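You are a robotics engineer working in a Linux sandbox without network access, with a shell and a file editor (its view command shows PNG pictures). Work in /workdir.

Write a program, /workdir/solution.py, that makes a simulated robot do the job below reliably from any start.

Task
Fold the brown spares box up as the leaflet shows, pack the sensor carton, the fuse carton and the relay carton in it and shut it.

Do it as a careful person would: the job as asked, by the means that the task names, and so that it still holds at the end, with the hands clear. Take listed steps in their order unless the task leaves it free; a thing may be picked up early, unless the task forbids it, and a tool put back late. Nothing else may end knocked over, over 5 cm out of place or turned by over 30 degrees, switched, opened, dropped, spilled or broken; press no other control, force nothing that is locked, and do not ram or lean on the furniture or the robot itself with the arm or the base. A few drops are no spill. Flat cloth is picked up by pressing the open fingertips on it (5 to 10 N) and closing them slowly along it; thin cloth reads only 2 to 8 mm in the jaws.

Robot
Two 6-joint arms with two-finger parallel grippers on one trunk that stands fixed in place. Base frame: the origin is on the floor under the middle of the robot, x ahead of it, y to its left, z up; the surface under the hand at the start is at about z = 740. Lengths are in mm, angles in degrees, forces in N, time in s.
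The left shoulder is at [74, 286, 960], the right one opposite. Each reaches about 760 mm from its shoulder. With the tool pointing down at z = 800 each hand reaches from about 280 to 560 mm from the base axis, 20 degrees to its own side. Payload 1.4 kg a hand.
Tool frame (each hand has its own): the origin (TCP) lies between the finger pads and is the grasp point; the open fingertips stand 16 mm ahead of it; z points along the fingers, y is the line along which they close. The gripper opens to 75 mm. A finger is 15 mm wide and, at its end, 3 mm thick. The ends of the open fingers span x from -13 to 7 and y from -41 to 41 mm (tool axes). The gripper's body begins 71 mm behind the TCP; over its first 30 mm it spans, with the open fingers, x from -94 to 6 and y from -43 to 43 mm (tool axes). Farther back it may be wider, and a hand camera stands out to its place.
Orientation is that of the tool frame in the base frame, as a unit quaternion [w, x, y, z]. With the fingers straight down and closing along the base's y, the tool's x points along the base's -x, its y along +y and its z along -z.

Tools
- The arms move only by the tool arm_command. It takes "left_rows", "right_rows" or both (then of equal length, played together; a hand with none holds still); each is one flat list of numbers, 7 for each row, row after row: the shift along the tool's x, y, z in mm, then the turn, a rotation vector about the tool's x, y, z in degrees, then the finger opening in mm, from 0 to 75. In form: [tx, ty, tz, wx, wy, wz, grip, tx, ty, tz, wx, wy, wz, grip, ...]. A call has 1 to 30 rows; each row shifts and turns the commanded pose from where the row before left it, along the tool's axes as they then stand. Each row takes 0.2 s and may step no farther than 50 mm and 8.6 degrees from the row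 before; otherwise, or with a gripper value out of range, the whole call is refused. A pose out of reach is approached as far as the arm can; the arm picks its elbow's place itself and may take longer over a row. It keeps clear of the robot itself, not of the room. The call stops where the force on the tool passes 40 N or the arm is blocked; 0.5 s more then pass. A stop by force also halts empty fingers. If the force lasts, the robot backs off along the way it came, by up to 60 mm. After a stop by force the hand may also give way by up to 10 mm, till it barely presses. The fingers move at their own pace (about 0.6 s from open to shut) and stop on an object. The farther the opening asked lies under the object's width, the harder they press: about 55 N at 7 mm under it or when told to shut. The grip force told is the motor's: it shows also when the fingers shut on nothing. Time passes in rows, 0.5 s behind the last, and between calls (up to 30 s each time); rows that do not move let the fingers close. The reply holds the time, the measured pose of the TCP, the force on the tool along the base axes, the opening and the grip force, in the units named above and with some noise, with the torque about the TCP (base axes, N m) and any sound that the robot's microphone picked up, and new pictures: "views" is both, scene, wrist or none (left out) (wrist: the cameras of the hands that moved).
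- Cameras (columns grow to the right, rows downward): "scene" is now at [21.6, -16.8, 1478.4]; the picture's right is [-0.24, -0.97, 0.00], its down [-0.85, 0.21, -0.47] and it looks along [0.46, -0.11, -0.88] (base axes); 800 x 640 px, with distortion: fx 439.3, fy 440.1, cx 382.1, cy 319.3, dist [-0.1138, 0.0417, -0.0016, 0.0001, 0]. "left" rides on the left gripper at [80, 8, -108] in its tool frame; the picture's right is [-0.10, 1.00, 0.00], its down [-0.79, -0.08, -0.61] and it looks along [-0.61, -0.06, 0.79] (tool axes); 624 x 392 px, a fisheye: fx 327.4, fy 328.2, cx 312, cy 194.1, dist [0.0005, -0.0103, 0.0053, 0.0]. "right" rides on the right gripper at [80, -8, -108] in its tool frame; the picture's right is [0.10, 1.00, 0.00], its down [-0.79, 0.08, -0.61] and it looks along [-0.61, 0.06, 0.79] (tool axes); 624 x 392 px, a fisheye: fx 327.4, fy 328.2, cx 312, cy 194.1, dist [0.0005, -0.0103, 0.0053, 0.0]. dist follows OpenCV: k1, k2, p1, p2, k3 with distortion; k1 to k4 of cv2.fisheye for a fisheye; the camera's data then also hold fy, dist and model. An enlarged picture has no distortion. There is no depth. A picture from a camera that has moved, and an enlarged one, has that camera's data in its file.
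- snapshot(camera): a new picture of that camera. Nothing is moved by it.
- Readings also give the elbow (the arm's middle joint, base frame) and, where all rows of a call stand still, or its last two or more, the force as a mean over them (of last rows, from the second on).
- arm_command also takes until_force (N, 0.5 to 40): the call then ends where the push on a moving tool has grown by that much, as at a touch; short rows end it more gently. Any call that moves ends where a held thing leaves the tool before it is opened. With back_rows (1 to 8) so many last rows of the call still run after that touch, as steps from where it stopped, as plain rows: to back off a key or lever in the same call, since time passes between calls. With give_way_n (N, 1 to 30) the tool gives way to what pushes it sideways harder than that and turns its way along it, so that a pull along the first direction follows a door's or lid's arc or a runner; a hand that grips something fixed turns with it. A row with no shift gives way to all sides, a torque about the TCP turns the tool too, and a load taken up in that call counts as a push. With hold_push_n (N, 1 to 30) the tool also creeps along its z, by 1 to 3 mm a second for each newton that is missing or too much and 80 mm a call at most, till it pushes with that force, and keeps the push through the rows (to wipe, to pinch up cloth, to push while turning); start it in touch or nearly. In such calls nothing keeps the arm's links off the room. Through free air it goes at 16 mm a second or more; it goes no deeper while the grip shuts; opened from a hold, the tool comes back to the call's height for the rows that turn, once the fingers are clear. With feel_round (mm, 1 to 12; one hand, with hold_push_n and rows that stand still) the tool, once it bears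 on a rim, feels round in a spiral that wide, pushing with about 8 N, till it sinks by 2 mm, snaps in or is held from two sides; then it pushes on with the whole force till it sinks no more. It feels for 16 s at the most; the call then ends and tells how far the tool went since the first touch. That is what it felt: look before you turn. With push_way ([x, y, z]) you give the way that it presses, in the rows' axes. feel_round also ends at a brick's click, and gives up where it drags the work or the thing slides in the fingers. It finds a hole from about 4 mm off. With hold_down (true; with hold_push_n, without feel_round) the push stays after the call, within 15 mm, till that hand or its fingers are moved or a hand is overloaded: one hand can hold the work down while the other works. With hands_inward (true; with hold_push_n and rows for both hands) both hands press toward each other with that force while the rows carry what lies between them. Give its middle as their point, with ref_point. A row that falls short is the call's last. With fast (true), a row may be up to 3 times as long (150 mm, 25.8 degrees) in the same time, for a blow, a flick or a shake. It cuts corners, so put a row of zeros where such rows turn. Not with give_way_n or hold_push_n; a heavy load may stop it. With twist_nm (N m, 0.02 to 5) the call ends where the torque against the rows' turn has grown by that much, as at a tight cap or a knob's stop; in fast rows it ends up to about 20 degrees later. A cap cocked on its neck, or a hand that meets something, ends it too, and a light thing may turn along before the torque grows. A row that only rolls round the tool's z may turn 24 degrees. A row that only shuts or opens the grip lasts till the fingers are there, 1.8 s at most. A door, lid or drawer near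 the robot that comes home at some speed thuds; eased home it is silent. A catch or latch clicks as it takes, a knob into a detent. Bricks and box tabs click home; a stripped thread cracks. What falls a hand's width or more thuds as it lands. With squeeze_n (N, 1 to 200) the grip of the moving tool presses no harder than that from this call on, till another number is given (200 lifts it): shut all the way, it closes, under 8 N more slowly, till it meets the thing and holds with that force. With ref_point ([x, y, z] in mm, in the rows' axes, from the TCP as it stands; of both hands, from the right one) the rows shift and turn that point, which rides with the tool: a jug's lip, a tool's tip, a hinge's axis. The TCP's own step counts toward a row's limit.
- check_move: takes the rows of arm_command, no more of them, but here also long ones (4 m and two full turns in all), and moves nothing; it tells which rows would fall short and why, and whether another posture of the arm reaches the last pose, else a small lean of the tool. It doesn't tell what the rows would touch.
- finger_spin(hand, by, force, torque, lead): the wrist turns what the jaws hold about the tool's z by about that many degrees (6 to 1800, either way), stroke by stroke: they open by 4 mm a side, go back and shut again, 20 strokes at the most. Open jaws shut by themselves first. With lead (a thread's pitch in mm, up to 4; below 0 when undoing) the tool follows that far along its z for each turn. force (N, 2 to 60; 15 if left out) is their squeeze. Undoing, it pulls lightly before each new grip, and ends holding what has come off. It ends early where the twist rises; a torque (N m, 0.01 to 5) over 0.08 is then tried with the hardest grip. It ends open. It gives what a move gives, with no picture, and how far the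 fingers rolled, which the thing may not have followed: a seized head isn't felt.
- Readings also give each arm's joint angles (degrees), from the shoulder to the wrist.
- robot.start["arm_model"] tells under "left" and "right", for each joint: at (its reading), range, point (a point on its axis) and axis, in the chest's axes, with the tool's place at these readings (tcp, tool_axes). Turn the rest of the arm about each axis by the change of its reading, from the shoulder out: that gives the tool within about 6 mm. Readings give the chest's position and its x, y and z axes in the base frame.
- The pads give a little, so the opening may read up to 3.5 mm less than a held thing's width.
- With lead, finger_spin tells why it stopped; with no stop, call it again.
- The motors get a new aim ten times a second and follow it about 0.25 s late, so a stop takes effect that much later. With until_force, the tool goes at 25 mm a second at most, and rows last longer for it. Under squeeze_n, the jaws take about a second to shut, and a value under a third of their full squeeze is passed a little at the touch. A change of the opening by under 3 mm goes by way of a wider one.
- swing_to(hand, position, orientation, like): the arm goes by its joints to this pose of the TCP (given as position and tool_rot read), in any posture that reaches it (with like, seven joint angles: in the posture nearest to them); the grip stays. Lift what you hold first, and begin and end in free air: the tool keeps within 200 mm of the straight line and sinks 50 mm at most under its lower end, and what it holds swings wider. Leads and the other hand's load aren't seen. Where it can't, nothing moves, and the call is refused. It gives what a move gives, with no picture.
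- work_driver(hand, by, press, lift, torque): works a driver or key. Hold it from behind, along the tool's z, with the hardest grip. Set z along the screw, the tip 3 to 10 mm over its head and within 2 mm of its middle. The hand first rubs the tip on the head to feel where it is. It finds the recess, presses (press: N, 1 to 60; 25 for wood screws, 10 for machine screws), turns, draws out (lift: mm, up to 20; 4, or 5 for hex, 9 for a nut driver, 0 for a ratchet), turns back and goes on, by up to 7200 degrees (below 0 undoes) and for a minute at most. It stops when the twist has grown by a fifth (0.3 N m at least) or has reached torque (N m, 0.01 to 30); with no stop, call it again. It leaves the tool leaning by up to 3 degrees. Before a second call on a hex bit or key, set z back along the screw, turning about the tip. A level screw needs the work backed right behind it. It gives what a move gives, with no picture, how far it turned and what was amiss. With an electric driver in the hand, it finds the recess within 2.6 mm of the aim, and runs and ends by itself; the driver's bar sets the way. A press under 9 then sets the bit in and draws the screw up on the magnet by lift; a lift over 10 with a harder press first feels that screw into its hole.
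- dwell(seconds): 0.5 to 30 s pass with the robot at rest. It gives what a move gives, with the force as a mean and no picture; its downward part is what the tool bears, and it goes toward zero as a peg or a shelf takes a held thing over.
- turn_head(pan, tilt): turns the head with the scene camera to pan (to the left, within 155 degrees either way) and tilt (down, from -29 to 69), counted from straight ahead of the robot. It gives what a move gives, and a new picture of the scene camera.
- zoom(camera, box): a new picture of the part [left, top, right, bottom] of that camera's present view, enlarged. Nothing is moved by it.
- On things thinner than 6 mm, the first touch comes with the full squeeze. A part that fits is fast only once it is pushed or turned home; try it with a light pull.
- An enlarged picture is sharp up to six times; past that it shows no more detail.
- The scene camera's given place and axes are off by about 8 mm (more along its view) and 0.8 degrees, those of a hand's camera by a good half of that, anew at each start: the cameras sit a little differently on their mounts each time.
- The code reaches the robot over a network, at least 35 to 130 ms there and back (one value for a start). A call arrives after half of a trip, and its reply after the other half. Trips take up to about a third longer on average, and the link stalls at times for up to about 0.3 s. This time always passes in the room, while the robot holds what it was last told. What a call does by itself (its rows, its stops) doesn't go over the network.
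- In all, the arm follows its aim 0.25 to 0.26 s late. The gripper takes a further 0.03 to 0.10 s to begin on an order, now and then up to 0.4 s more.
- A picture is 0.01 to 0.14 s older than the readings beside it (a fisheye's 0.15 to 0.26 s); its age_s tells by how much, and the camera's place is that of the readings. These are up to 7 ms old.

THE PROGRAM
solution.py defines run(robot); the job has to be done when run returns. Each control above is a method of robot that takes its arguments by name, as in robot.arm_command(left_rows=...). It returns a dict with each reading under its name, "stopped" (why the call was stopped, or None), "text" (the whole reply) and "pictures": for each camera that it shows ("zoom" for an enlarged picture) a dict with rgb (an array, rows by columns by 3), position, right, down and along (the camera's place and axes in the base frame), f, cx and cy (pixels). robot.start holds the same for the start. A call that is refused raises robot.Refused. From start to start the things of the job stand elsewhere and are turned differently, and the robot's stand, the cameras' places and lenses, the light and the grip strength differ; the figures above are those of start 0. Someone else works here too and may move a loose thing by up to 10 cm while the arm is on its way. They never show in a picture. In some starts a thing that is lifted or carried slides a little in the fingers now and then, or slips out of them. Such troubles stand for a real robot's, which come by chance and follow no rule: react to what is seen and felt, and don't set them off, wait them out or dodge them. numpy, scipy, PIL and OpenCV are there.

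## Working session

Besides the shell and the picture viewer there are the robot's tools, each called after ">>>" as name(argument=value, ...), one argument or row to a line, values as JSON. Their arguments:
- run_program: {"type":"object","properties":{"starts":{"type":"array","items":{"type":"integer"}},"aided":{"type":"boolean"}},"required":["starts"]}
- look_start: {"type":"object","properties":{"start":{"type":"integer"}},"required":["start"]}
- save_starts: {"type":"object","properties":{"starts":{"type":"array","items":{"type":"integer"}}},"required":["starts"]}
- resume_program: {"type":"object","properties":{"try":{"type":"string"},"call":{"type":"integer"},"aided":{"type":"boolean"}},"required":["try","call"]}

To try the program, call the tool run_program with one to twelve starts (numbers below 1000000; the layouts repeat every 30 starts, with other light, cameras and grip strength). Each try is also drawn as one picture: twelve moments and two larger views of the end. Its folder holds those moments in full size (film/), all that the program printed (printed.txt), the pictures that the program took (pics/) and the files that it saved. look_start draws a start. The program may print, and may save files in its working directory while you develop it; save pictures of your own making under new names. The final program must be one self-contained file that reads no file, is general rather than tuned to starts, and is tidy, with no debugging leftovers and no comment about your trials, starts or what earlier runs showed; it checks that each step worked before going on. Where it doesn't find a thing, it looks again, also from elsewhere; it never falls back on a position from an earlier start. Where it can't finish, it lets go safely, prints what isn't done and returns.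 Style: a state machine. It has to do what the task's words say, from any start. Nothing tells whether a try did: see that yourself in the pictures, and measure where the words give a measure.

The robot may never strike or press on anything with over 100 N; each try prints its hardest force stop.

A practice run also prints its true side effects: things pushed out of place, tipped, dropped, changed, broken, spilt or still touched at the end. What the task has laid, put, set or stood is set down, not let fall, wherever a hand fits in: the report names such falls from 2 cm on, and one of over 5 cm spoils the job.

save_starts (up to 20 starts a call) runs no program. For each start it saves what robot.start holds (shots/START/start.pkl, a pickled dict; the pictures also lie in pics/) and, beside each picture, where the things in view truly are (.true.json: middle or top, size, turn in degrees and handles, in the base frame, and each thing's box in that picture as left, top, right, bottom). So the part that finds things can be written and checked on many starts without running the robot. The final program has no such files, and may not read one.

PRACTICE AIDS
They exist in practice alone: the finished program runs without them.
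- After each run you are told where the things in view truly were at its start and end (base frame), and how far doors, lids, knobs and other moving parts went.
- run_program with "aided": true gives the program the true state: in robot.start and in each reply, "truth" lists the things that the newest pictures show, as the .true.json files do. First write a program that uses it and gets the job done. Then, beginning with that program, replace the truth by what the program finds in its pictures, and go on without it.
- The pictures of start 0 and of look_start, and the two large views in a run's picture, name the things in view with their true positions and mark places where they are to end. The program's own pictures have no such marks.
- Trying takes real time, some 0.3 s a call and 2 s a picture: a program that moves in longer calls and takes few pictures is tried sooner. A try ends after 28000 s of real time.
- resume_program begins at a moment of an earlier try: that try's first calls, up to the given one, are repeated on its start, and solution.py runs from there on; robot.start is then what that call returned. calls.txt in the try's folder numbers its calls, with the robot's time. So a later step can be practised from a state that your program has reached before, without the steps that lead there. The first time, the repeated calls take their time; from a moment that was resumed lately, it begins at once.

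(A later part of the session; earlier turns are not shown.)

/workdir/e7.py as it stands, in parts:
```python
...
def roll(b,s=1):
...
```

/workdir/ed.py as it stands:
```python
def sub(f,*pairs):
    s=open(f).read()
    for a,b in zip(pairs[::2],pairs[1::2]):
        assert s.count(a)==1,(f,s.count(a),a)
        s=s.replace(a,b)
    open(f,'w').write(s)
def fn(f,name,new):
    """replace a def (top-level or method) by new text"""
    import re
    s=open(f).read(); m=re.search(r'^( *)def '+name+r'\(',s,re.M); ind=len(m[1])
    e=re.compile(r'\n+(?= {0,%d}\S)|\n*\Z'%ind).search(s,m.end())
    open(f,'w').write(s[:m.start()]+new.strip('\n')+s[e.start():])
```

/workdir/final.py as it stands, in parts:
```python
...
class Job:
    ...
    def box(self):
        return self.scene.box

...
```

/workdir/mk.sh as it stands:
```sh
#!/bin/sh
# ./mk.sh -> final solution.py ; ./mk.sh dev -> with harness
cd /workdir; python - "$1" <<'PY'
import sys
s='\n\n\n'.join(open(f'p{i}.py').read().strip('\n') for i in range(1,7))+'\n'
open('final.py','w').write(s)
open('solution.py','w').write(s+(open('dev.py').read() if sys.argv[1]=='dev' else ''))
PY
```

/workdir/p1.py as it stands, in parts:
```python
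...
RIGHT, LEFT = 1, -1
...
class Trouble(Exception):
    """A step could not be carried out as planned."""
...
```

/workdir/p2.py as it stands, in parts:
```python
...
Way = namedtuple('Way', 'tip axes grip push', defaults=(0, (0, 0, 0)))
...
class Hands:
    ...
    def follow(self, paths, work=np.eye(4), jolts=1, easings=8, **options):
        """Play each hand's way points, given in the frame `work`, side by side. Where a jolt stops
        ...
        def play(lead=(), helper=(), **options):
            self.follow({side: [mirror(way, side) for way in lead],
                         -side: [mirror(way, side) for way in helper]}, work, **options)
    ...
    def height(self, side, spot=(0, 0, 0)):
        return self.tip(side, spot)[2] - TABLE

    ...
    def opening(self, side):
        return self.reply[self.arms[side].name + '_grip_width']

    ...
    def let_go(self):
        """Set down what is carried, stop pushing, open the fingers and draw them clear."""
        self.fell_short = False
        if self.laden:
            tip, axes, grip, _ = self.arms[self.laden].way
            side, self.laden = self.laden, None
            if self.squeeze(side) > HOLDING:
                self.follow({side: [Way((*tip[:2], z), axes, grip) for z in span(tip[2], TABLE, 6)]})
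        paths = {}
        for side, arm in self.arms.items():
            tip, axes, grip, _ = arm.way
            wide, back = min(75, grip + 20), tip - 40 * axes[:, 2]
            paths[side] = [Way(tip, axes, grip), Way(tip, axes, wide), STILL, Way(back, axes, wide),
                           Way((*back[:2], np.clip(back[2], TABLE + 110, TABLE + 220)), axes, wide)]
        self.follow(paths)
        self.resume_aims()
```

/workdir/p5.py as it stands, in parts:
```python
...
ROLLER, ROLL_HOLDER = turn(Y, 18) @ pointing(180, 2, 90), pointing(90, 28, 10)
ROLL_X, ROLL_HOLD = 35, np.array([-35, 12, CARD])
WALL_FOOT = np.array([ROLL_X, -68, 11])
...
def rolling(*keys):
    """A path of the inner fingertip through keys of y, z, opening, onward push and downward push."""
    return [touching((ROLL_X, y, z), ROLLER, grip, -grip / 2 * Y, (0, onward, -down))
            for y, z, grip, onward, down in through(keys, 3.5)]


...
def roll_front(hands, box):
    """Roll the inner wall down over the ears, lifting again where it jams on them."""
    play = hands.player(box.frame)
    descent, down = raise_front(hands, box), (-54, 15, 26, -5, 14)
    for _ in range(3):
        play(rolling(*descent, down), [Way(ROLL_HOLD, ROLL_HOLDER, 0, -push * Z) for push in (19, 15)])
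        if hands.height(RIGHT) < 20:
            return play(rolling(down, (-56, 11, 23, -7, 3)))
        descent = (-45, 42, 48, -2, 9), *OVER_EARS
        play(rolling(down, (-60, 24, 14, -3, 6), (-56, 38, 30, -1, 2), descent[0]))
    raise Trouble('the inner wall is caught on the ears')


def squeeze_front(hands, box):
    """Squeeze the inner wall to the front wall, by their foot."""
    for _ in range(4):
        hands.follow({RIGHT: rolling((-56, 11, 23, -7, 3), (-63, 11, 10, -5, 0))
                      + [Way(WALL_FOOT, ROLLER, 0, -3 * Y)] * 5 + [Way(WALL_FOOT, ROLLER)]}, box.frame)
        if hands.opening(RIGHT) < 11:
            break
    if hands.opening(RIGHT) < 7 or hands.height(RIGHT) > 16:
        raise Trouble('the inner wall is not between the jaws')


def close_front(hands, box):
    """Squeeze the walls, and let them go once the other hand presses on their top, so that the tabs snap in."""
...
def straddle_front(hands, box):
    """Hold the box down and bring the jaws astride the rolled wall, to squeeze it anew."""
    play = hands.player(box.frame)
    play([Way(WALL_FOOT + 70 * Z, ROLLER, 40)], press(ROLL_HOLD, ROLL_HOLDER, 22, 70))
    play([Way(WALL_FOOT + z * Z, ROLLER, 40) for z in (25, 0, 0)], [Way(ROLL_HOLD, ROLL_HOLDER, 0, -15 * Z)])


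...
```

View /workdir/pics/a.png

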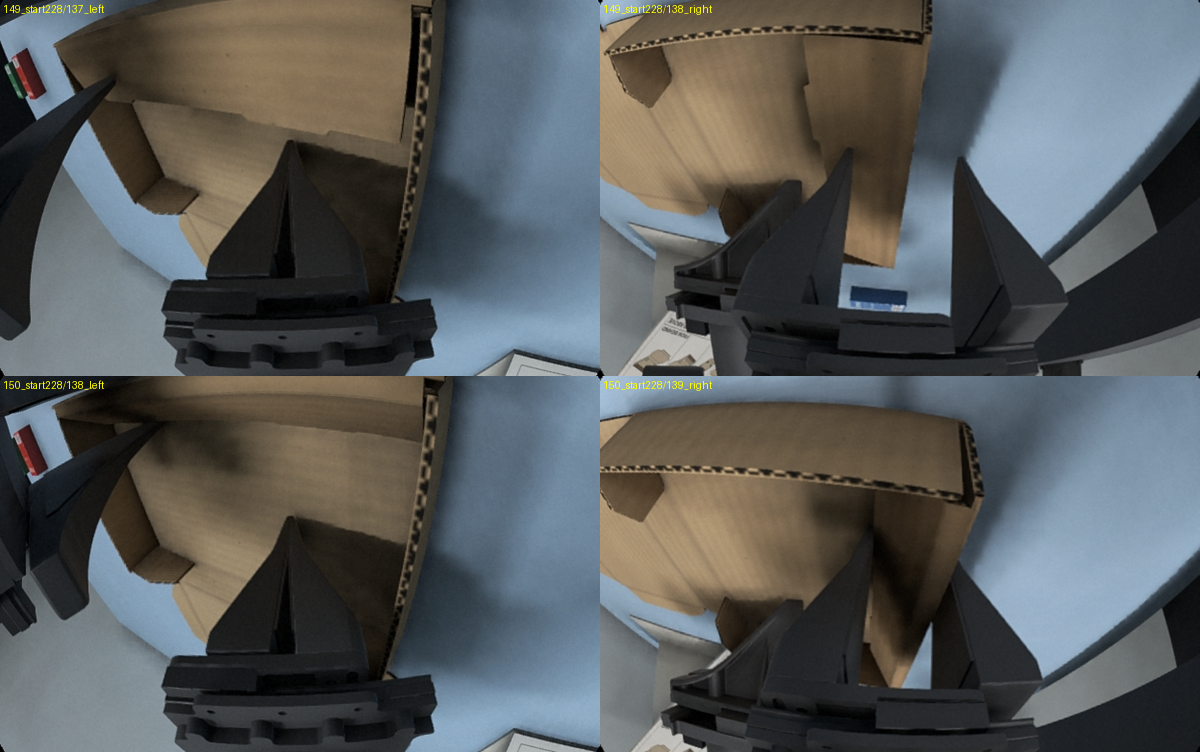

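>>> resume_program(
  try="147_start228",
  call=105,
  aided=true,
)

```text
start 228: the program ran to its end; ended at 357 s after 3 calls; force stops 1, the hardest at 40 N; side effects: spares box is still touched; spares box front is still touched; spares box inner is still touched; picture: runs/151_start228/film.png
truly, at the start (base frame, mm): brown spares box middle [342.0, 58.0, 741.0], turned -103.0 degrees; sensor carton middle [393.0, 324.0, 752.0], turned -164.0 degrees; brown spares box inside top [344.0, 58.0, 743.0], turned -103.0 degrees; fuse carton middle [347.0, -202.0, 750.0], turned 0.0 degrees; relay carton middle [465.0, -166.0, 753.0], turned -155.0 degrees; brown spares box front wall middle [253.0, 78.0, 741.0], turned to -0.0 degrees (shut 90.0, open 0.0); brown spares box left front ear middle [279.0, 196.0, 741.0], turned to 0.0 degrees (shut 90.0, open 0.0); brown spares box left side middle [368.0, 176.0, 741.0], turned to 0.0 degrees (shut 90.0, open 0.0); brown spares box wall top middle [232.0, 83.0, 741.0], turned to -0.0 degrees (shut 90.0, open 0.0); brown spares box inner wall middle [210.0, 88.0, 741.0], turned to 0.0 degrees (shut 90.0, open 0.0); brown spares box right side middle [316.0, -60.0, 741.0], turned to 0.0 degrees (shut 90.0, open 0.0); brown spares box right front ear middle [226.0, -39.0, 741.0], turned to 0.0 degrees (shut 90.0, open 0.0); brown spares box back wall middle [431.0, 38.0, 741.0], turned to -0.0 degrees (shut 90.0, open 0.0); brown spares box left back ear middle [456.0, 156.0, 741.0], turned to 0.0 degrees (shut 90.0, open 0.0); brown spares box right back ear middle [403.0, -79.0, 741.0], turned to 0.0 degrees (shut 90.0, open 0.0); brown spares box lid middle [514.0, 19.0, 741.0],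 turned to 0.0 degrees (shut 90.0, open 0.0)
truly, at the end (base frame, mm): brown spares box middle [396.0, -9.0, 742.0], turned -93.0 degrees; sensor carton middle [347.0, 329.0, 752.0], turned -92.0 degrees; brown spares box inside top [397.0, -9.0, 743.0], turned -93.0 degrees; fuse carton middle [357.0, -377.0, 750.0], turned -89.0 degrees; relay carton middle [357.0, -436.0, 753.0], turned -90.0 degrees; brown spares box inner wall middle [341.0, -6.0, 778.0], turned to 42.1 degrees (shut 90.0, open 0.0); brown spares box front wall middle [321.0, -4.0, 760.0], turned to 78.8 degrees (shut 90.0, open 0.0); brown spares box wall top middle [320.0, -4.0, 781.0], turned to 71.5 degrees (shut 90.0, open 0.0); brown spares box left side middle [402.0, 92.0, 761.0], turned to 90.9 degrees (shut 90.0, open 0.0); brown spares box left back ear middle [470.0, 66.0, 760.0], turned to 85.3 degrees (shut 90.0, open 0.0); brown spares box right side middle [390.0, -110.0, 761.0], turned to 90.9 degrees (shut 90.0, open 0.0); brown spares box left front ear middle [332.0, 73.0, 760.0], turned to 88.9 degrees (shut 90.0, open 0.0); brown spares box back wall middle [486.0, -15.0, 742.0], turned to 0.1 degrees (shut 90.0, open 0.0); brown spares box right back ear middle [461.0, -93.0, 760.0], turned to 86.0 degrees (shut 90.0, open 0.0); brown spares box lid middle [572.0, -20.0, 742.0], turned to -0.0 degrees (shut 90.0, open 0.0); brown spares box left lid wing middle [581.0, 91.0, 742.0], turned to 1.3 degrees (shut 90.0, open 0.0)
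truly, parts that move: brown spares box front wall turns from 90 (shut) to 0 (open) degrees: -0 at the start, -0 to 91 on the way, 78.8 at the end; brown spares box left front ear turns from 90 (shut) to 0 (open) degrees: 0 at the start, 0 to 96.2 on the way, 88.9 at the end; brown spares box left side turns from 90 (shut) to 0 (open) degrees: 0 at the start, 0 to 90.9 on the way, 90.9 at the end; brown spares box wall top turns from 90 (shut) to 0 (open) degrees: -0 at the start, -0 to 97.5 on the way, 71.5 at the end; brown spares box inner wall turns from 90 (shut) to 0 (open) degrees: 0 at the start, 0 to 56.1 on the way, 42.1 at the end; brown spares box right side turns from 90 (shut) to 0 (open) degrees: 0 at the start, 0 to 90.9 on the way, 90.9 at the end; brown spares box right front ear turns from 90 (shut) to 0 (open) degrees: 0 at the start, 0 to 96.2 on the way, 89 at the end; brown spares box back wall turns from 90 (shut) to 0 (open) degrees: -0 at the start, -0 to 0.2 on the way, 0.1 at the end
{'left_position': [408.1, 37.6, 756.7], 'left_force': [-0.3, -0.5, 1.3], 'left_grip_width': 0.0, 'left_gripper_force': 35.8, 'right_position': [330.6, -36.6, 765.3], 'right_force': [1.5, -0.2, 3.1], 'right_grip_width': 40.3, 'right_gripper_force': 1.6} stopped in row 1 (right hand): the force on the tool passed its limit at 40 N (the readings are from after the stop); the commanded pose is now the measured one
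```

```bash
cd /workdir && python - <<'EOF'
import glob,re,os,collections
c=collections.Counter(); ex=[]
for f in glob.glob('runs/*/log.txt'):
    n=int(f.split('/')[1].split('_')[0])
    if n<85: continue
    st='';k=0;L=open(f).read().split('\n')
    for i,l in enumerate(L):
        if l.startswith('=='): st=' '.join(l.split()[1:3]);k=0
        if 'arm_' in l: k+=1
        if 'passed its limit' in l and 'arm_' in l:
            m=re.search(r'row (\d+) \((\w+)',l); c[st,k,m[2]]+=1
            if st.startswith('ROLL_FRONT roll'): ex.append((f,L[i-1:i+2]))
for k,v in sorted(c.items()): print(k,v)
for f,ls in ex[:6]:
    print(f)
    for l in ls: print(re.sub(r': the force on.*measured one','',l)[:230])
EOF
```

```text
('CLEAR clear', 6, 'left') 2
('CREASE_SIDES crease', 2, 'right') 6
("RAISE_SIDES ('side',", 2, 'left') 7
("RAISE_SIDES ('side',", 2, 'right') 17
('ROLL_FRONT roll', 4, 'right') 1
('ROLL_FRONT roll', 14, 'left') 1
('SHUT shut', 6, 'right') 1
('SHUT shut', 7, 'right') 1
runs/136_start215/log.txt
  .131 arm_ t469 l[-69 -81 77] e[-1 24 1] F[-1 5 -5] g0/44 FW=63 box[400  -1   0] tilt0
  .132 arm_ t472 l[-64 -90 45] e[ 4 -16 4] F[-1 0 3] g0/44 !stopped in row 10 (left hand) WT=85 IW=8 FW=2 box[410  -2   0] tilt2
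  .133 arm_ t473 l[-65 -90 43] e[ 3 -17 2] F[-3 0 17] g0/44 
runs/096_start59/log.txt
  .100 arm_ t324 r[ 42 -65 38] e[ 7 -2 -5] F[ 0 -1 15] g47/0 l[-37 12 0] e[-2 0 -3] F[-3 -1 23] g0/44 LS=90 RFE=104 FW=91 LFE=104 WT=86 IW=11 box[416 -12  -2] tilt0
  .101 arm_ t328 r[ 39 -52 5] e[ 4 15 -9] F[1 0 0] g27/4 l[-34 13 3] e[1 1 0] F[-1 0 3] g0/44 !stopped in row 14 (right hand) LS=92 RFE=91 FW=89 LFE=91 WT=98 IW=55 box[415 -12  -2] tilt0
  .102 arm_ t329 r[ 39 -54 5] e[ 4 13 -10] F[ 2 -2 2] g30/2 l[-33 12 3] e[2 0 0] F[2 0 1] g0/44 !stopped in row 2 (right hand): the held thing left the tool; the commanded pose is now the measured one RFE=90 IW=52 box[413 -13  -3]
```

```bash
cd /workdir && sed -n '/^def through/,/^$/p' p5.py; sed -n '/^def span/,/^$/p' p1.py; sed -n '/def restart/,/^$/p;/def opening/,/^$/p;/def plan/,/def follow/p' p2.py; cat > /tmp/e.py <<'EOF'
from ed import *
sub('p5.py', "return play(rolling(down, (-56, 11, 23, -7, 3)))", "return play(rolling(down, (-56, 11, 26, -7, 3)))")
fn('p5.py', 'squeeze_front', '''def squeeze_front(hands, box):
    """Squeeze the inner wall to the front wall, by their foot."""
    for _ in range(4):
        if hands.opening(RIGHT) > 30:
            raise Trouble('the inner wall lies across the jaws')
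        hands.follow({RIGHT: rolling((-56, 11, 22, -7, 3), (-63, 11, 9, -5, 0))
                      + [Way(WALL_FOOT, ROLLER, 0, -3 * Y)] * 5 + [Way(WALL_FOOT, ROLLER)]}, box.frame)
        if hands.opening(RIGHT) < 11:
            break
    if not 7 < hands.opening(RIGHT) < 18 or hands.height(RIGHT) > 16:
        raise Trouble('the inner wall does not lie against the front wall')
''')
sub('p5.py', """    play([Way(WALL_FOOT + z * Z, ROLLER, 40) for z in (25, 0, 0)], [Way(ROLL_HOLD, ROLL_HOLDER, 0, -15 * Z)])
""", """    play([Way(WALL_FOOT + z * Z, ROLLER, grip) for z, grip in ((25, 40), (0, 40), (0, 26), (0, 26))],
         [Way(ROLL_HOLD, ROLL_HOLDER, 0, -15 * Z)])
""")
sub('p2.py', "wide, back = min(75, grip + 20), tip", "wide, back = min(75, self.opening(side) + 20), tip")
EOF
python /tmp/e.py; ./mk.sh dev; sed -n '/^def squeeze_front/,/^def seat/p' p5.py | head -18; python - <<'EOF'
import glob,re,collections
# openings after each squeeze in past runs
c=collections.Counter()
for f in glob.glob('/workdir/runs/*/log.txt'):
    n=int(f.split('/')[3].split('_')[0])
    if not 85<=n<=125: continue
    t=open(f).read()
    for m in re.finditer(r'== ROLL_FRONT roll.*?(?=\n==|\Z)',t,re.S):
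        g=[int(x) for x,fo in re.findall(r' r\[[^g]*g(\d+)/(\d+)',m[0]) if int(fo)>30 and int(x)>1]
        c[tuple(g),m[0].count('click'),m[0].count('held thing')]+=1
print(c)
EOF
```

```text
def through(keys, steps):
    """Rows of numbers that run through the keys, changing by less than `steps` each."""
    keys = np.array(keys, float)
    return [row for start, end in zip(keys, keys[1:])
            for row in np.linspace(start, end, int(np.abs((end - start) / steps).max()) + 2)[1:]]

def span(start, end, step):
    """Even steps from just after start up to end."""
    count = max(1, int(np.ceil(abs(end - start) / step)))
    return np.linspace(start, end, count + 1)[1:]

    def restart(self, reply):
        """Take up the plan from where the arm has come to rest."""
        self.aim = self.reading(reply)
        self.drift = np.zeros(6)
        self.settle(reply)

    def plan(self, paths):
        rows = {side: [] for side in paths}
        for index in range(max(map(len, paths.values()))):
            legs, count = {}, 1
            for side, path in paths.items():
                start = self.arms[side].way
                end = self.arms[side].resolve(path[min(index, len(path) - 1)])
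                rotation = turn_vector(start.axes.T @ end.axes)
                legs[side] = start, end, rotation
                count = max(count, np.linalg.norm(end.tip - start.tip) / self.ROW_SHIFT,
                            np.linalg.norm(rotation) / self.ROW_TURN,
                            np.linalg.norm(end.push - start.push) / self.ROW_PUSH)
            for part in span(0, count, 1) / count:
                aims = {side: self.arms[side].aim_for(Way(
                    start.tip + (end.tip - start.tip) * part, start.axes @ turn(rotation, part),
                    start.grip + (end.grip - start.grip) * part,
                    start.push + (end.push - start.push) * part))
                    for side, (start, end, rotation) in legs.items()}
                needed = max(self.arms[side].rows_needed(aim) for side, aim in aims.items())
                for side, aim in aims.items():
                    rows[side] += self.arms[side].rows_to(aim, needed)
        return rows

    def follow(self, paths, work=np.eye(4), jolts=1, easings=8, **options):
    def opening(self, side):
        return self.reply[self.arms[side].name + '_grip_width']

def squeeze_front(hands, box):
    """Squeeze the inner wall to the front wall, by their foot."""
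    for _ in range(4):
        if hands.opening(RIGHT) > 30:
            raise Trouble('the inner wall lies across the jaws')
        hands.follow({RIGHT: rolling((-56, 11, 22, -7, 3), (-63, 11, 9, -5, 0))
                      + [Way(WALL_FOOT, ROLLER, 0, -3 * Y)] * 5 + [Way(WALL_FOOT, ROLLER)]}, box.frame)
        if hands.opening(RIGHT) < 11:
            break
    if not 7 < hands.opening(RIGHT) < 18 or hands.height(RIGHT) > 16:
        raise Trouble('the inner wall does not lie against the front wall')


def close_front(hands, box):
    """Squeeze the walls, and let them go once the other hand presses on their top, so that the tabs snap in."""
    squeeze_front(hands, box)
    play = hands.player(box.frame)
    play(helper=lift_off(ROLL_HOLD, ROLL_HOLDER, 70))
Counter({((9,), 2, 0): 54, ((), 0, 0): 13, ((9,), 2, 2): 8, ((9,), 2, 1): 7, ((9, 9), 0, 0): 4, ((10, 10), 0, 0): 2, ((10,), 2, 0): 2, ((19, 9), 2, 0): 1, ((23, 9), 2, 0): 1, ((21, 10), 0, 0): 1, ((8,), 2, 1): 1, ((8,), 2, 2): 1, ((9, 8, 8), 0, 1): 1, ((9, 8), 0, 2): 1, ((12, 9), 2, 0): 1, ((19, 16), 0, 0): 1})
```

```bash
cd /workdir && cat cfg.json && cat mk.sh cut.sh && diff bak146/p5.py p5.py; diff bak146/p6.py p6.py; diff bak146/p2.py p2.py; diff bak146/p4.py p4.py
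```

```text
{"stop":["CREASE_BACK"],"tmax":700,"resume":"/workdir/runs/128_start215/ck_109.pkl","watch":{},"ck":0,"cuts":[],"patch":"exec(open(\"/workdir/sync.py\").read());exec(open(\"/workdir/sync3.py\").read())"}
#!/bin/sh
# ./mk.sh -> final solution.py ; ./mk.sh dev -> with harness
cd /workdir; python - "$1" <<'PY'
import sys
s='\n\n\n'.join(open(f'p{i}.py').read().strip('\n') for i in range(1,7))+'\n'
open('final.py','w').write(s)
open('solution.py','w').write(s+(open('dev.py').read() if sys.argv[1]=='dev' else ''))
PY
echo '{"stop":["CREASE_BACK"],"tmax":640,"resume":"/workdir/runs/128_start215/ck_109.pkl","watch":{},"ck":0,"cuts":'$1',"patch":"exec(open(\"/workdir/sync3.py\").read())"}' > cfg.json
271c271
<             return play(rolling(down, (-56, 11, 23, -7, 3)))
---
>             return play(rolling(down, (-56, 11, 26, -7, 3)))
280c280,282
<         hands.follow({RIGHT: rolling((-56, 11, 23, -7, 3), (-63, 11, 10, -5, 0))
---
>         if hands.opening(RIGHT) > 30:
>             raise Trouble('the inner wall lies across the jaws')
>         hands.follow({RIGHT: rolling((-56, 11, 22, -7, 3), (-63, 11, 9, -5, 0))
284,285c286,287
<     if hands.opening(RIGHT) < 7 or hands.height(RIGHT) > 16:
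<         raise Trouble('the inner wall is not between the jaws')
---
>     if not 7 < hands.opening(RIGHT) < 18 or hands.height(RIGHT) > 16:
>         raise Trouble('the inner wall does not lie against the front wall')
319c321,322
<     play([Way(WALL_FOOT + z * Z, ROLLER, 40) for z in (25, 0, 0)], [Way(ROLL_HOLD, ROLL_HOLDER, 0, -15 * Z)])
---
>     play([Way(WALL_FOOT + z * Z, ROLLER, grip) for z, grip in ((25, 40), (0, 40), (0, 26), (0, 26))],
>          [Way(ROLL_HOLD, ROLL_HOLDER, 0, -15 * Z)])
328c328
<             wide, back = min(75, grip + 20), tip - 40 * axes[:, 2]
---
>             wide, back = min(75, self.opening(side) + 20), tip - 40 * axes[:, 2]
```

```bash
cd /workdir && cat p5.py
```

```text
# ------------------------------------------------------------ folding moves
# Each is written for the right hand leading, in the box frame unless it says otherwise.

HOLDER = pointing(90, 28, 0)
BACKSTOP = pointing(90, 20, 180)
BLANK_MIDDLE = 58 * Y
ROLLED = {'front': 90, 'top': 90, 'inner': 90,
          **{key: 90 for side in SIDES for key in (('side', side), ('ear', side, FRONT))}}


def press(point, axes, force, top):
    """Come down on a point from `top` above it and press on it."""
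    return ([Way(point + z * Z, axes) for z in (top, 14, 8, 3, 0)]
            + [Way(point, axes, 0, -push * Z) for push in (min(4, force), force)])


def lift_off(point, axes, top):
    return [Way(point, axes), Way(point + top * Z, axes)]


def pinch(point, axes, shut=0):
    """Come down astride a wall and grip it."""
    return ([Way(point + z * Z, axes, 40) for z in (70, 25, 0)]
            + [STILL, Way(point, axes, 20), Way(point, axes, shut), STILL])


def unpinch(point, axes, shut=0, top=70):
    return [Way(point, axes, shut), STILL, Way(point, axes, shut + 30), STILL,
            Way(point + top * Z, axes, shut + 30)]


def through(keys, steps):
    """Rows of numbers that run through the keys, changing by less than `steps` each."""
    keys = np.array(keys, float)
    return [row for start, end in zip(keys, keys[1:])
            for row in np.linspace(start, end, int(np.abs((end - start) / steps).max()) + 2)[1:]]


def plan_slide(scene, goal):
    """The blank's frames on a way to `goal` that keeps clear of other things,
    as far as one stroke of the hands can turn it."""
    start, angle = scene.box.place, wrap(goal[2] - scene.box['yaw'])
    first, last = (apply(on_table(place), BLANK_MIDDLE) for place in (start, goal))
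    room = scene.room(map(carton_solid, scene.cartons.values()))

    def frames(detour, end=1.0, count=16):
        return [on_table((*(first + (last - first) * part + 4 * part * (1 - part) * detour)[:2],
                          start[2] + angle * part)) @ frame(origin=-BLANK_MIDDLE)
                for part in np.linspace(0, end, count)]

    def cost(detour):
        lacks = [max(0, 25 - least(room, apply(step, EDGE_POINTS)),
                     scene.front + 80 - apply(step, BLANK_MIDDLE)[0]) for step in frames(detour)]
        return 2 * sum(lacks) + np.linalg.norm(detour)

    detour = min((np.array([x, y, 0]) for x in range(-80, 41, 20) for y in range(-80, 81, 20)), key=cost)
    share = 1 / max(1, abs(angle) / 100)
    length = np.linalg.norm(last - first) + 3 * np.linalg.norm(detour)
    return frames(detour, share, 3 + int(share * max(length / 12, abs(angle) / 5))), angle * share


def slide_blank(hands, scene, goal):
    """Drag the flat blank toward `goal` with a fingertip of each hand; returns where to."""
    steps, angle = plan_slide(scene, goal)
    along = np.clip(apply(np.linalg.inv(steps[len(steps) // 2]), (420, 0, TABLE))[1], -25, 15)
    across = steps[0][:3, :3].T @ heading(-90 - angle / 2)
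    drag = np.interp(abs(angle), [5, 30], [4.5, 6])
    down, slide, up = {}, {}, {}
    for side in SIDES:
        axes = pointing(0, 15, 40 * side)
        track = [apply(step, along * Y + 110 * side * across + CARD * Z) for step in steps]
        ways = [(end - start) / (np.linalg.norm(end - start) + 0.2) for start, end in zip(track, track[1:])]
        down[side] = press(track[0], axes, 9, 70)
        slide[side] = [Way(point + 12 * way, axes, 0, drag * way - 9 * Z) for point, way in zip(track[1:], ways)]
        up[side] = [Way(track[-1], axes, 0, -9 * Z)] + lift_off(track[-1], axes, 60)
    for _ in range(3):
        hands.follow(down)
        if not any([hands.correct_height(side, CARD) for side in SIDES]):
            break
    hands.follow(slide)
    hands.follow(up)
    return (*steps[-1][:2, 3], scene.box['yaw'] + angle)


def view_blank(hands, box, attempt):
    """Pictures of the flat blank from both hands in two working postures."""
    replies = []
    for point, axes in (((136, 88, 40), pointing(85, 14, 135)), ((110, 7, 40), pointing(90, 33, 180))):
        path = [Way(point + (z + 12 * attempt) * Z, axes, 75) for z in (45, 15, 0)]
        hands.both(path + SETTLE, box.frame, views='wrist')
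        replies.append(hands.reply)
    return replies


def crease_by_edge(hands, scene, side, grip, lean, force):
    """Hold the other side flat and raise the whole blank by friction on this side's edge."""
    play = hands.player(scene.box.frame, side)
    hold, axes = np.array([-120, 35, CARD]), turn(Y, lean) @ turn(X, 2) @ pointing(90)

    def pad(x, z, inward=0, down=0):
        return touching((x, 35, z), axes, grip, -grip / 2 * Y, (-inward, 0, -down))

    def arc(angle, push=force, radius=237):
        (cos, sin), lift = cos_sin(angle), min(angle / 5, 2)
        return pad(radius * cos - HALF_WIDTH, radius * sin, push * cos + lift * sin, push * sin - lift * cos)

    play([pad(SIDE_EDGE + 14, z) for z in (40, 15, 8, 3, 0)]
         + [pad(SIDE_EDGE + x, 0, push, 6) for x, push in
            ((13, 0), (9, 1), (4, 2), (0, 3), (-3, 8), (-4, 12), (-4, force))],
         [Way(hold + z * Z, HOLDER) for z in (37, 12, 0)]
         + [Way(hold, HOLDER, 0, (push, 0, -26)) for push in (0, 5)])
    play([pad(SIDE_EDGE - 4, 0, force, down) for down in span(6, 0, 1)]
         + [arc(angle) for angle in [*span(0, 3, 0.5), *span(3, 17, 0.8), *span(17, 42, 1)]])
    raised = scene.is_tilted(side)
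    descent = [arc(angle) for angle in span(42, 4, 2)] + [arc(3, 6), arc(3, 0, 250)] if raised else []
    play(descent + [pad(SIDE_EDGE + 10, 60)], [STILL] * (len(descent) - 2) + lift_off(hold, HOLDER, 40))
    return raised


def crease_from_below(hands, scene, side):
    """Hold the other side flat and raise the whole blank with a finger under this side."""
    play = hands.player(scene.box.frame, side)
    hold, axes = np.array([-120, 35, CARD]), pointing(90, 35, 180)

    def arc(angle):
        cos, sin = cos_sin(angle)
        return Way((226 * cos - HALF_WIDTH, 35, 226 * sin), axes)

    play(press((155, 35, 0), axes, 4, 30), press(hold, HOLDER, 20, 30))
    play([Way((x, 35, 0), axes, 0, -4 * Z) for x in span(155, 124, 5)]
         + [arc(angle) for angle in [0, *span(0, 6, 1), *span(6, 42, 2.5)]])
    raised = scene.is_tilted(side)
    descent = [arc(angle) for angle in span(42, 3, 4)]
    play(descent + [Way((150, 35, 8), axes), Way((160, 35, 40), axes)],
         [STILL] * len(descent) + lift_off(hold, HOLDER, 40))
    return raised


def raise_side(hands, box, side):
    """Slip a finger under a side and bend it so far over that it springs back upright."""
    play = hands.player(box.frame, side)
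    hold, flat = np.array([-15, 10, CARD]), pointing(90, 50, 180)

    def arc(angle, inward, onward):
        cos, sin = cos_sin(angle)
        return Way((HALF_WIDTH + 29 * cos + 3 * sin, 10, max(0, 1.5 + 29 * sin - 3 * cos)),
                   pointing(90, np.interp(angle, [20, 100], [50, 33]), 180), 0,
                   (-inward * cos - onward * sin, 0, onward * cos - inward * sin))

    play(press((155, 10, 0), flat, 3, 40), press(hold, HOLDER, 25, 60))
    play([Way((x, 10, 0), flat, 0, -3 * Z) for x in span(155, 132, 4)]
         + [Way((132, 10, 0), flat, 0, (-push, 0, -2)) for push in span(0, 5, 1)]
         + [arc(angle, np.interp(angle, [20, 70], [5, 0]), np.interp(angle, [4, 25], [0, 6]))
            for angle in span(0, 70, 4)])
    play([arc(angle, 0, np.interp(angle, [90, 160], [7, 20])) for angle in span(70, 160, 6)])
    hands.wait(6)
    play([arc(angle, 0, np.interp(angle, [90, 160], [0, 11])) for angle in span(160, 70, 14)]
         + [Way((130, 10, 70), None)])
    play(helper=lift_off(hold, HOLDER, 70))


def fold_ears(hands, box, side, ends, attempt):
    """Sweep ears inward with a rising fingertip, far enough that they stay square.
    The finger leans so that it meets them low, and does not tip the side over."""
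    play = hands.player(box.frame, side)
    hold = np.array([-35, 20, CARD])

    def arc(end, angle, z=None):
        (cos, sin), radius = cos_sin(angle), np.interp(angle, [0, 150], [38, 31])
        point = (105 - radius * sin + 5 * cos, end * (68.2 + radius * cos + 5 * sin),
                 z or np.interp(angle, [40, 150], [10, 25]))
        if end == FRONT:
            return touching(point, pointing(225, 4, 135), 0, -4 * X)
        late = np.interp(angle, [50, 120], [0, 1])
        return touching(point, pointing(85, 21 - 7 * late, 165 - 30 * late), 0, 5 * X)

    play([Way((135, 60, 80), pointing(85, 14, 135))], press(hold, HOLDER, 22, 70))
    for end in ends:
        start, top = min(box['ear', side, end] - 25, 30), (156 if end == BACK else 152) + 4 * attempt
        play([arc(end, start, 65), arc(end, start, 30), arc(end, start)]
             + [arc(end, angle) for angle in span(start, top, 9)] + [STILL] * 8)
        play([arc(end, angle) for angle in span(top, 60, 18)] + [arc(end, 60, 65)])
    play([Way((130, 0, 90), pointing(120))], lift_off(hold, HOLDER, 70))


def crease_wall(hands, box, end, angle, goal):
    """Hold the front or back wall flat, tip the tray over it by a side, and set it at `goal`."""
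    play = hands.player(box.frame)
    wall, axes = np.array([HALF_WIDTH, 9 - 9 * end, 18]), pointing(90, 8 + 16 * end)
    hold, holder = np.array([-15, 94 * end - 3, CARD]), turn(X, 2 + 6 * end) @ pointing(0, 36)

    def tipped(by):
        return carried(Way(wall, axes, 0, -Z * min(by / 4, 5) * (end == BACK)),
                       about(np.array([0, HALF_DEPTH * end, CARD / 2]), -end * X, by))

    play(pinch(wall, axes), press(hold, holder, 24, 70))
    play([tipped(by) for by in span(0, angle, 3)] + [STILL] * 5)
    play(helper=lift_off(hold, holder, 20) + [Way((-70, 110 * end, 40), holder),
                                              Way((-140, 120 * end, 90), pointing(50, 20, 0))])
    play([tipped(by) for by in span(angle, 0, 4)])
    hands.follow({RIGHT: unpinch(wall, axes)}, on_table(goal))


def square_sides(hands, box, attempt):
    """Nudge both sides inward past upright."""
    axes, inner = pointing(90, 25, 180), 100 - 3 * attempt
    hands.both([Way((128, -25, 75), axes)] + [Way((x, -25, 28), axes) for x in span(130, inner, 5)]
               + [Way((inner, -25, 28), axes, 0, -push * X) for push in span(0, 4, 1)] + [STILL] * 8
               + [Way((125, -25, z), axes) for z in (28, 80)], box.frame)


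ROLLER, ROLL_HOLDER = turn(Y, 18) @ pointing(180, 2, 90), pointing(90, 28, 10)
ROLL_X, ROLL_HOLD = 35, np.array([-35, 12, CARD])
WALL_FOOT = np.array([ROLL_X, -68, 11])
OVER_EARS = ((-41, 36, 48, -2, 12), (-46, 28, 48, -4, 13), (-50, 21, 40, -5, 14))


def rolling(*keys):
    """A path of the inner fingertip through keys of y, z, opening, onward push and downward push."""
    return [touching((ROLL_X, y, z), ROLLER, grip, -grip / 2 * Y, (0, onward, -down))
            for y, z, grip, onward, down in through(keys, 3.5)]


def raise_front(hands, box):
    """Stand the front wall up and bring the inner fingertip over it, by a way that suits
    how far the inner wall is bent already. Returns the keys that lead on downward."""
    play = hands.player(box.frame)
    front, bend = box['front'], box['top'] + box['inner']

    def begin(first, *rest):
        play([first._replace(tip=(*first.tip[:2], 90)), first], press(ROLL_HOLD, ROLL_HOLDER, 22, 70))
        play(rest)

    def on_inner_wall(angle, bent, push, gap=0):
        inner = panel_frames({'front': angle, 'top': 0.7 * bent, 'inner': 0.3 * bent})['inner']
        cos, sin = cos_sin(angle + bent)
        return *apply(inner, (0, -140, -2 - gap))[1:], 48, push * sin, -push * cos

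    def astride(angle, grip, gap=0, tilt=26):
        cos, sin = cos_sin(angle)
        return touching((ROLL_X, -HALF_DEPTH - 40 * cos - gap, max(3, 40 * sin - 8)), turn(X, tilt) @ ROLLER,
                        grip, grip / 2 * Y, (angle - front) / 8 * Y)

    if bend > 56:
        steep = np.interp(bend, (60, 120), (44, 26))
        begin(astride(front, 75, 14), *[astride(angle, 75) for angle in span(front, 90, 4)],
              *[astride(90, grip, 0, steep) for grip in span(75, 46, 6)], astride(90, 40), astride(90, 40))
        return (-34, 35, 40, 4, 2), (-36, 32, 38, 3, 5), (-40, 25, 34, 1, 9), (-48, 18, 28, -2, 12)
    if bend > 10:
        start, level = on_inner_wall(front, bend, 0, 16), on_inner_wall(86, 115, 11)
        begin(*rolling(start, start, on_inner_wall(front, bend, 2), on_inner_wall(max(front, 50), bend + 4, 3),
                       on_inner_wall(78, bend + 10, 6), on_inner_wall(86, 80, 10), level))
        return level, *OVER_EARS
    low, level = np.clip(84 * cos_sin(front)[1] - 19, 3, 18), (-39, 44, 48, 0, 12)
    start = (-166, low, 0, 0, 0)
    begin(*rolling(start, start, (-140, low + 2, 0, 0, 0), (-128, 28, 0, 2, 0), (-112, 43, 0, 3, 0),
                   (-95, 56, 0, 3, 0), (-73, 65, 0, 3, 0)))
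    sag = np.clip(67 - hands.height(RIGHT), 0, 7)
    play(rolling((-73, 67 + sag, 0, 3, 0), (-63, 68 + sag, 12, 8, 1), (-54, 66 + sag, 24, 9, 4),
                 (-45, 60 + sag, 36, 7, 8), (-40, 52 + sag, 48, 3, 11), level))
    return level, *OVER_EARS


def roll_front(hands, box):
    """Roll the inner wall down over the ears, lifting again where it jams on them."""
    play = hands.player(box.frame)
    descent, down = raise_front(hands, box), (-54, 15, 26, -5, 14)
    for _ in range(3):
        play(rolling(*descent, down), [Way(ROLL_HOLD, ROLL_HOLDER, 0, -push * Z) for push in (19, 15)])
        if hands.height(RIGHT) < 20:
            return play(rolling(down, (-56, 11, 26, -7, 3)))
        descent = (-45, 42, 48, -2, 9), *OVER_EARS
        play(rolling(down, (-60, 24, 14, -3, 6), (-56, 38, 30, -1, 2), descent[0]))
    raise Trouble('the inner wall is caught on the ears')


def squeeze_front(hands, box):
    """Squeeze the inner wall to the front wall, by their foot."""
    for _ in range(4):
        if hands.opening(RIGHT) > 30:
            raise Trouble('the inner wall lies across the jaws')
        hands.follow({RIGHT: rolling((-56, 11, 22, -7, 3), (-63, 11, 9, -5, 0))
                      + [Way(WALL_FOOT, ROLLER, 0, -3 * Y)] * 5 + [Way(WALL_FOOT, ROLLER)]}, box.frame)
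        if hands.opening(RIGHT) < 11:
            break
    if not 7 < hands.opening(RIGHT) < 18 or hands.height(RIGHT) > 16:
        raise Trouble('the inner wall does not lie against the front wall')


def close_front(hands, box):
    """Squeeze the walls, and let them go once the other hand presses on their top, so that the tabs snap in."""
    squeeze_front(hands, box)
    play = hands.player(box.frame)
    play(helper=lift_off(ROLL_HOLD, ROLL_HOLDER, 70))
    dragged = apply(np.linalg.inv(box.frame), hands.tip(RIGHT))[1] - WALL_FOOT[1]
    for aside in (0, -11, -21, 10):
        top = np.array([-68, -70 + 0.7 * dragged + aside, WALL_TOP])
        play(helper=press(top, ROLL_HOLDER, 22, 35))
        if hands.height(LEFT) > WALL_TOP - 9:
            break
        play(helper=lift_off(top, ROLL_HOLDER, 35))
    wall = WALL_FOOT + dragged * Y
    play([Way(wall, ROLLER, grip) for grip in (0, 9, 14, 20, 26, 26, 26)] + [Way(wall + 80 * Z, ROLLER, 26)])
    play(helper=lift_off(top, ROLL_HOLDER, 50))


def seat_tabs(hands, box, x):
    """Press on top of the front wall until its tabs snap into the floor."""
    axes = pointing(90, 10, 180)
    for y in (-66, -63):
        point = np.array([x, y, WALL_TOP])
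        hands.follow({RIGHT: press(point, axes, 25, 40) + [STILL] * 6 + lift_off(point, axes, 40)}, box.frame)
        if hands.clicks >= 2:
            return


def straddle_front(hands, box):
    """Hold the box down and bring the jaws astride the rolled wall, to squeeze it anew."""
    play = hands.player(box.frame)
    play([Way(WALL_FOOT + 70 * Z, ROLLER, 40)], press(ROLL_HOLD, ROLL_HOLDER, 22, 70))
    play([Way(WALL_FOOT + z * Z, ROLLER, grip) for z, grip in ((25, 40), (0, 40), (0, 26), (0, 26))],
         [Way(ROLL_HOLD, ROLL_HOLDER, 0, -15 * Z)])


def bend_lid_tab(play, y, hold_x, pitch, strength):
    """Hold the lid down and bend the tab whose hinge lies at x = 97 up and over."""
    hold, holder = np.array([hold_x, y - 8, CARD]), turn(X, pitch / 2) @ pointing(90, 44, 0)

    def finger(x, z, lean=52, inward=0, up=0):
        axes = turn(X, np.interp(lean, [-25, 30], [pitch, 5])) @ pointing(90, lean, 180)
        return Way((x, y, z), axes, 0, strength * np.array([-inward, 0, up]))

    def path(*keys):
        return [finger(*row) for row in through(keys, [3, 3, 6, 1, 1.5])]

    play([finger(150, 80), finger(150, 20)] + [finger(x, 9) for x in span(150, 112, 8)]
         + [finger(111, z) for z in (6, 3, 0)] + [finger(111, 0, 52, 2, -3)],
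         [Way(hold + z * Z, holder) for z in (90, 60)])
    play(helper=[Way(hold + z * Z, holder, 0, -push * Z) for z, push in (
        (42, 0), (33, 0), (25, 0), (19, 2), (13, 5), (7, 8), (3, 11), (0, 14), (0, 18), (0, 22), (0, 28))])
    play(path((111, 0, 52, 2, -3), (113, 7, 52, 5, 4), (111, 15, 50, 8, 5), (106, 17, 42, 10, 3)),
         [Way(hold, holder, 0, (12 * (strength - 1) * part, 0, -28)) for part in span(0, 1, 0.08)])
    play(path((106, 17, 42, 10, 3), (100, 9, 12, 11, 0)) + [STILL] * 4)
    play([finger(104, 10, 12, 4), finger(135, 15, 12), finger(140, 90, 12)])
    play(helper=[Way(hold + z * Z, holder) for z in (0, 12, 27, 90)] + [Way((-130, y - 60, 100), holder)])


def overfold_tab(hands, play, y, pitch, last, seconds):
    """Stand one finger on the lid and close the other over the raised tab, down to `last`."""
    def jaws(z, grip, lean=-3, inward=0, down=0):
        axes = turn(X, np.interp(lean, [-25, 30], [pitch, 5])) @ pointing(90, lean, 180)
        return touching((51, y, z), axes, grip, grip / 2 * Y, (-inward, 0, -down))

    def closing(grip):
        return jaws(3, grip, np.interp(grip, [26, 34, 42, 52, 68, 75], [-7, -18, -23, -21, -5, -3]),
                    np.interp(grip, [28, 40, 55, 72], [2, 7, 7, 2]), 28)

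    play([jaws(z, 75) for z in (95, 50, 40, 30, 22, 16, 11, 7, 3)] + [jaws(3, 75, down=push) for push in (4, 28)])
    play([closing(grip) for grip in span(75, 47, 3.2)])
    play([closing(grip) for grip in span(47, last, 3.2)])
    hands.wait(seconds)
    play([jaws(3, max(last + 4, grip), lean, down=push)
          for grip, lean, push in ((28, -12, 14), (40, -17, 8), (60, -15, 0))]
         + [jaws(z, 75, -12) for z in (5, 20, 35, 90)])


def carry_by_side(hands, box, goal):
    """The left hand takes the box by its left side and sets it at `goal`."""
    wall, axes = np.array([-HALF_WIDTH, -15, 18]), turn(X, 8) @ pointing(90)
    hands.follow({LEFT: pinch(wall, axes)}, box.frame)
    hands.follow({LEFT: [Way(wall + 3 * Z, axes)] + unpinch(wall, axes)}, on_table(goal))


def carry_by_front(hands, box, goal):
    """The right hand takes the box by its front wall and slides it to `goal`."""
    wall, axes = np.array([0, -68, 18]), pointing(180, 12)
    hands.follow({RIGHT: [Way(wall + 190 * Z, axes, 40)] + pinch(wall, axes, 2)}, box.frame)
    hands.follow({RIGHT: unpinch(wall, axes, 2, 190)}, on_table(goal))


def sideways(box, shift=0):
    """The box frame turned so that x points toward the lid."""
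    return box.frame @ frame(turn(Z, 90), shift * Y)


def lid_point(angle, along, outside, back=None):
    """In the sideways frame, a point by the lid when that has turned by `angle` in all."""
    back = min(angle, 90) if back is None else back
    lid = panel_frames({'back': back, 'lid': angle - back})['lid']
    _, y, z = apply(lid, (0, LID_HINGE + along, CARD / 2 - outside))
    return np.array([y, 0, z])


def raise_lid(hands, box):
    """Lift the lid from below until the back wall stands against the ears."""
    play = hands.player(sideways(box))
    hold = np.array([-12, -20, CARD])

    def under(angle, push=2.5):
        cos, sin = cos_sin(angle)
        return Way(lid_point(angle, np.interp(angle, [20, 70], [120, 105]), 3),
                   pointing(90, np.interp(angle, [30, 120], [62, 20]), 180), 0,
                   np.array([-sin, 0, cos]) * push * (angle >= 14))

    play([Way(point, under(0).axes) for point in ((290, 0, 90), (285, 0, 22), (260, 0, 18))] + [under(7)],
         press(hold, HOLDER, 24, 80))
    play([under(angle) for angle in span(7, 108, 3)] + [STILL] * 15)
    play([under(angle, 0) for angle in span(108, 50, 8)] + [Way((240, 0, 150), None)])
    play(helper=lift_off(hold, HOLDER, 70))


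def lower_lid(hands, box):
    """Hook the gripper's sloping edge behind the lid and bring it down to the front wall."""
    play = hands.player(sideways(box))
    start, backstop = box['back'] + box['lid'], pointing(90, 35, 0)

    def hook(angle, above=0):
        lean = np.interp(angle, [70, 115, 140, 156], [-8, 2, 18, 44])
        cos, sin = cos_sin(min(48 + lean, 180 - angle))
        part = np.interp(angle, [start, max(118, start + 20)], [0, 1])
        edge = lid_point(angle, LID_LENGTH, 2, box['back'] + (90 - box['back']) * part)
        tip = edge + np.interp(angle, [130, 156], [45, 68]) * np.array([cos, 0, -sin]) + (4, 0, above)
        return Way(tip, pointing(np.interp(angle, [140, 156], [180, 100]), lean, 180), 0,
                   -4 * part * np.array([sin, 0, cos]))

    play([hook(start, 65)], [Way((-100, 0, 70), backstop), Way((-90, 0, 14), backstop)]
         + press((-76, 0, 0), backstop, 18, 14)[2:])
    play([hook(start, above) for above in (30, 10)] + [hook(angle) for angle in span(start, 156, 3)])


def on_lid(angle, along, grip, lean, inward, down, above=0):
    """The inner fingertip on the lid; the hand leans by `lean` against the lid's normal."""
    point = lid_point(angle, along, 2, 90 - min(inward, 4)) + above * Z
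    return touching(point, pointing(90, lean + angle - 180, 0), grip, -grip / 2 * Y, (inward, 0, -down))


def tucking(flap):
    """Keys of on_lid: the outer finger bends the flap in, taking it the lower the less it is folded.
    Then the hand bears down and eases its jaws, so that the flap slides off the pad behind the wall."""
    more = np.interp(flap, [58, 62], [2, 0])
    return ((159, 112 + 3.5 * more, 42, 24 + 4 * more, 0, 2), (159, 106 + 3 * more, 42, 24 + 4 * more, 1, 2),
            (160, 92 + 2 * more, 42, 27 + 4 * more, 11, 4), (165, 92 + more, 42, 21 + 3 * more, 15 - more, 6),
            (177, 92, 42, 7, 15, 10), (177, 92, 48, 5, 9, 9), (177, 92, 54, 2, 2, 6), (177, 92, 64, 1, 0, 3))


# Keys of on_lid: the jaws close on the lid and the edge of a flap that has sprung back too far to be tucked.
PINCHING = ((157, 102, 75, 32, 0, 2), (157, 85, 67, 31, 3, 2), (157, 85, 52, 47, 3, 2), (157, 85, 42, 60, 3, 2),
            *[(157, 85, 38, 64, 3, 2)] * 5, (157, 88, 55, 46, 1, 2), (157, 90, 75, 32, 0, 2), (158, 92, 75, 14, 0, 2))


def steer_flap(hands, box, keys):
    """The left hand takes the lid over from the right one, which then backs the box, and works the flap."""
    play, stop = hands.player(sideways(box)), np.array([70, -6, 0])
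    play(helper=[Way((-82, 0, 2), None), Way((-125, 0, 40), None), Way((-120, 0, 135), pointing(90, 10, 0))]
         + [on_lid(*keys[0], above) for above in span(60, 0, 7)])
    play([Way((45, 0, 85), None), Way(stop + (70, 0, 70), BACKSTOP)])
    play([Way(stop + (x, 0, z), BACKSTOP) for x, z in ((50, 40), (26, 10), (16, 6), (8, 5), (0, 4), (0, 0))]
         + [Way(stop, BACKSTOP, 0, -push * Z) for push in (4, 21)])
    rows = through(keys, [1.5, 3, 4, 4, 1.5, 1.5])
    play([Way(stop, BACKSTOP, 0, (-0.5 * row[4], 0, -21)) for row in rows], [on_lid(*row) for row in rows])
    play([Way(stop + (x, 0, z), BACKSTOP) for x, z in ((0, 0), (8, 4), (50, 60))])
    play(helper=[on_lid(*keys[-1][:4], 0, 0, above) for above in (0, 10, 30, 60)]
         + [Way((-70, 0, 195), pointing(90, 10, 0), None)])


def press_lid_home(hands, box):
    """Push down a lid whose flap is already behind the front wall, until it lies level."""
    def finger(angle, above=0):
        return touching(lid_point(angle, 104, 2) + above * Z, pointing(90, -8, 0), 40, -20 * Y, -Z)

    start, angle = min(box['back'] + box['lid'], 176), 177
    hands.follow({LEFT: [finger(start, above) for above in (60, 20, 8, 0)]}, sideways(box))
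    for _ in range(5):
        hands.follow({LEFT: [finger(step) for step in span(start, angle, 1.5)] + [STILL]}, sideways(box))
        spare = hands.height(LEFT, -20 * Y) - WALL_TOP
        if spare < 0.5:
            break
        start, angle = angle, angle + min(spare + 1, 8) / 1.8
    hands.follow({LEFT: [finger(angle, above) for above in (10, 30, 70)]}, sideways(box))
    return spare < 3
```

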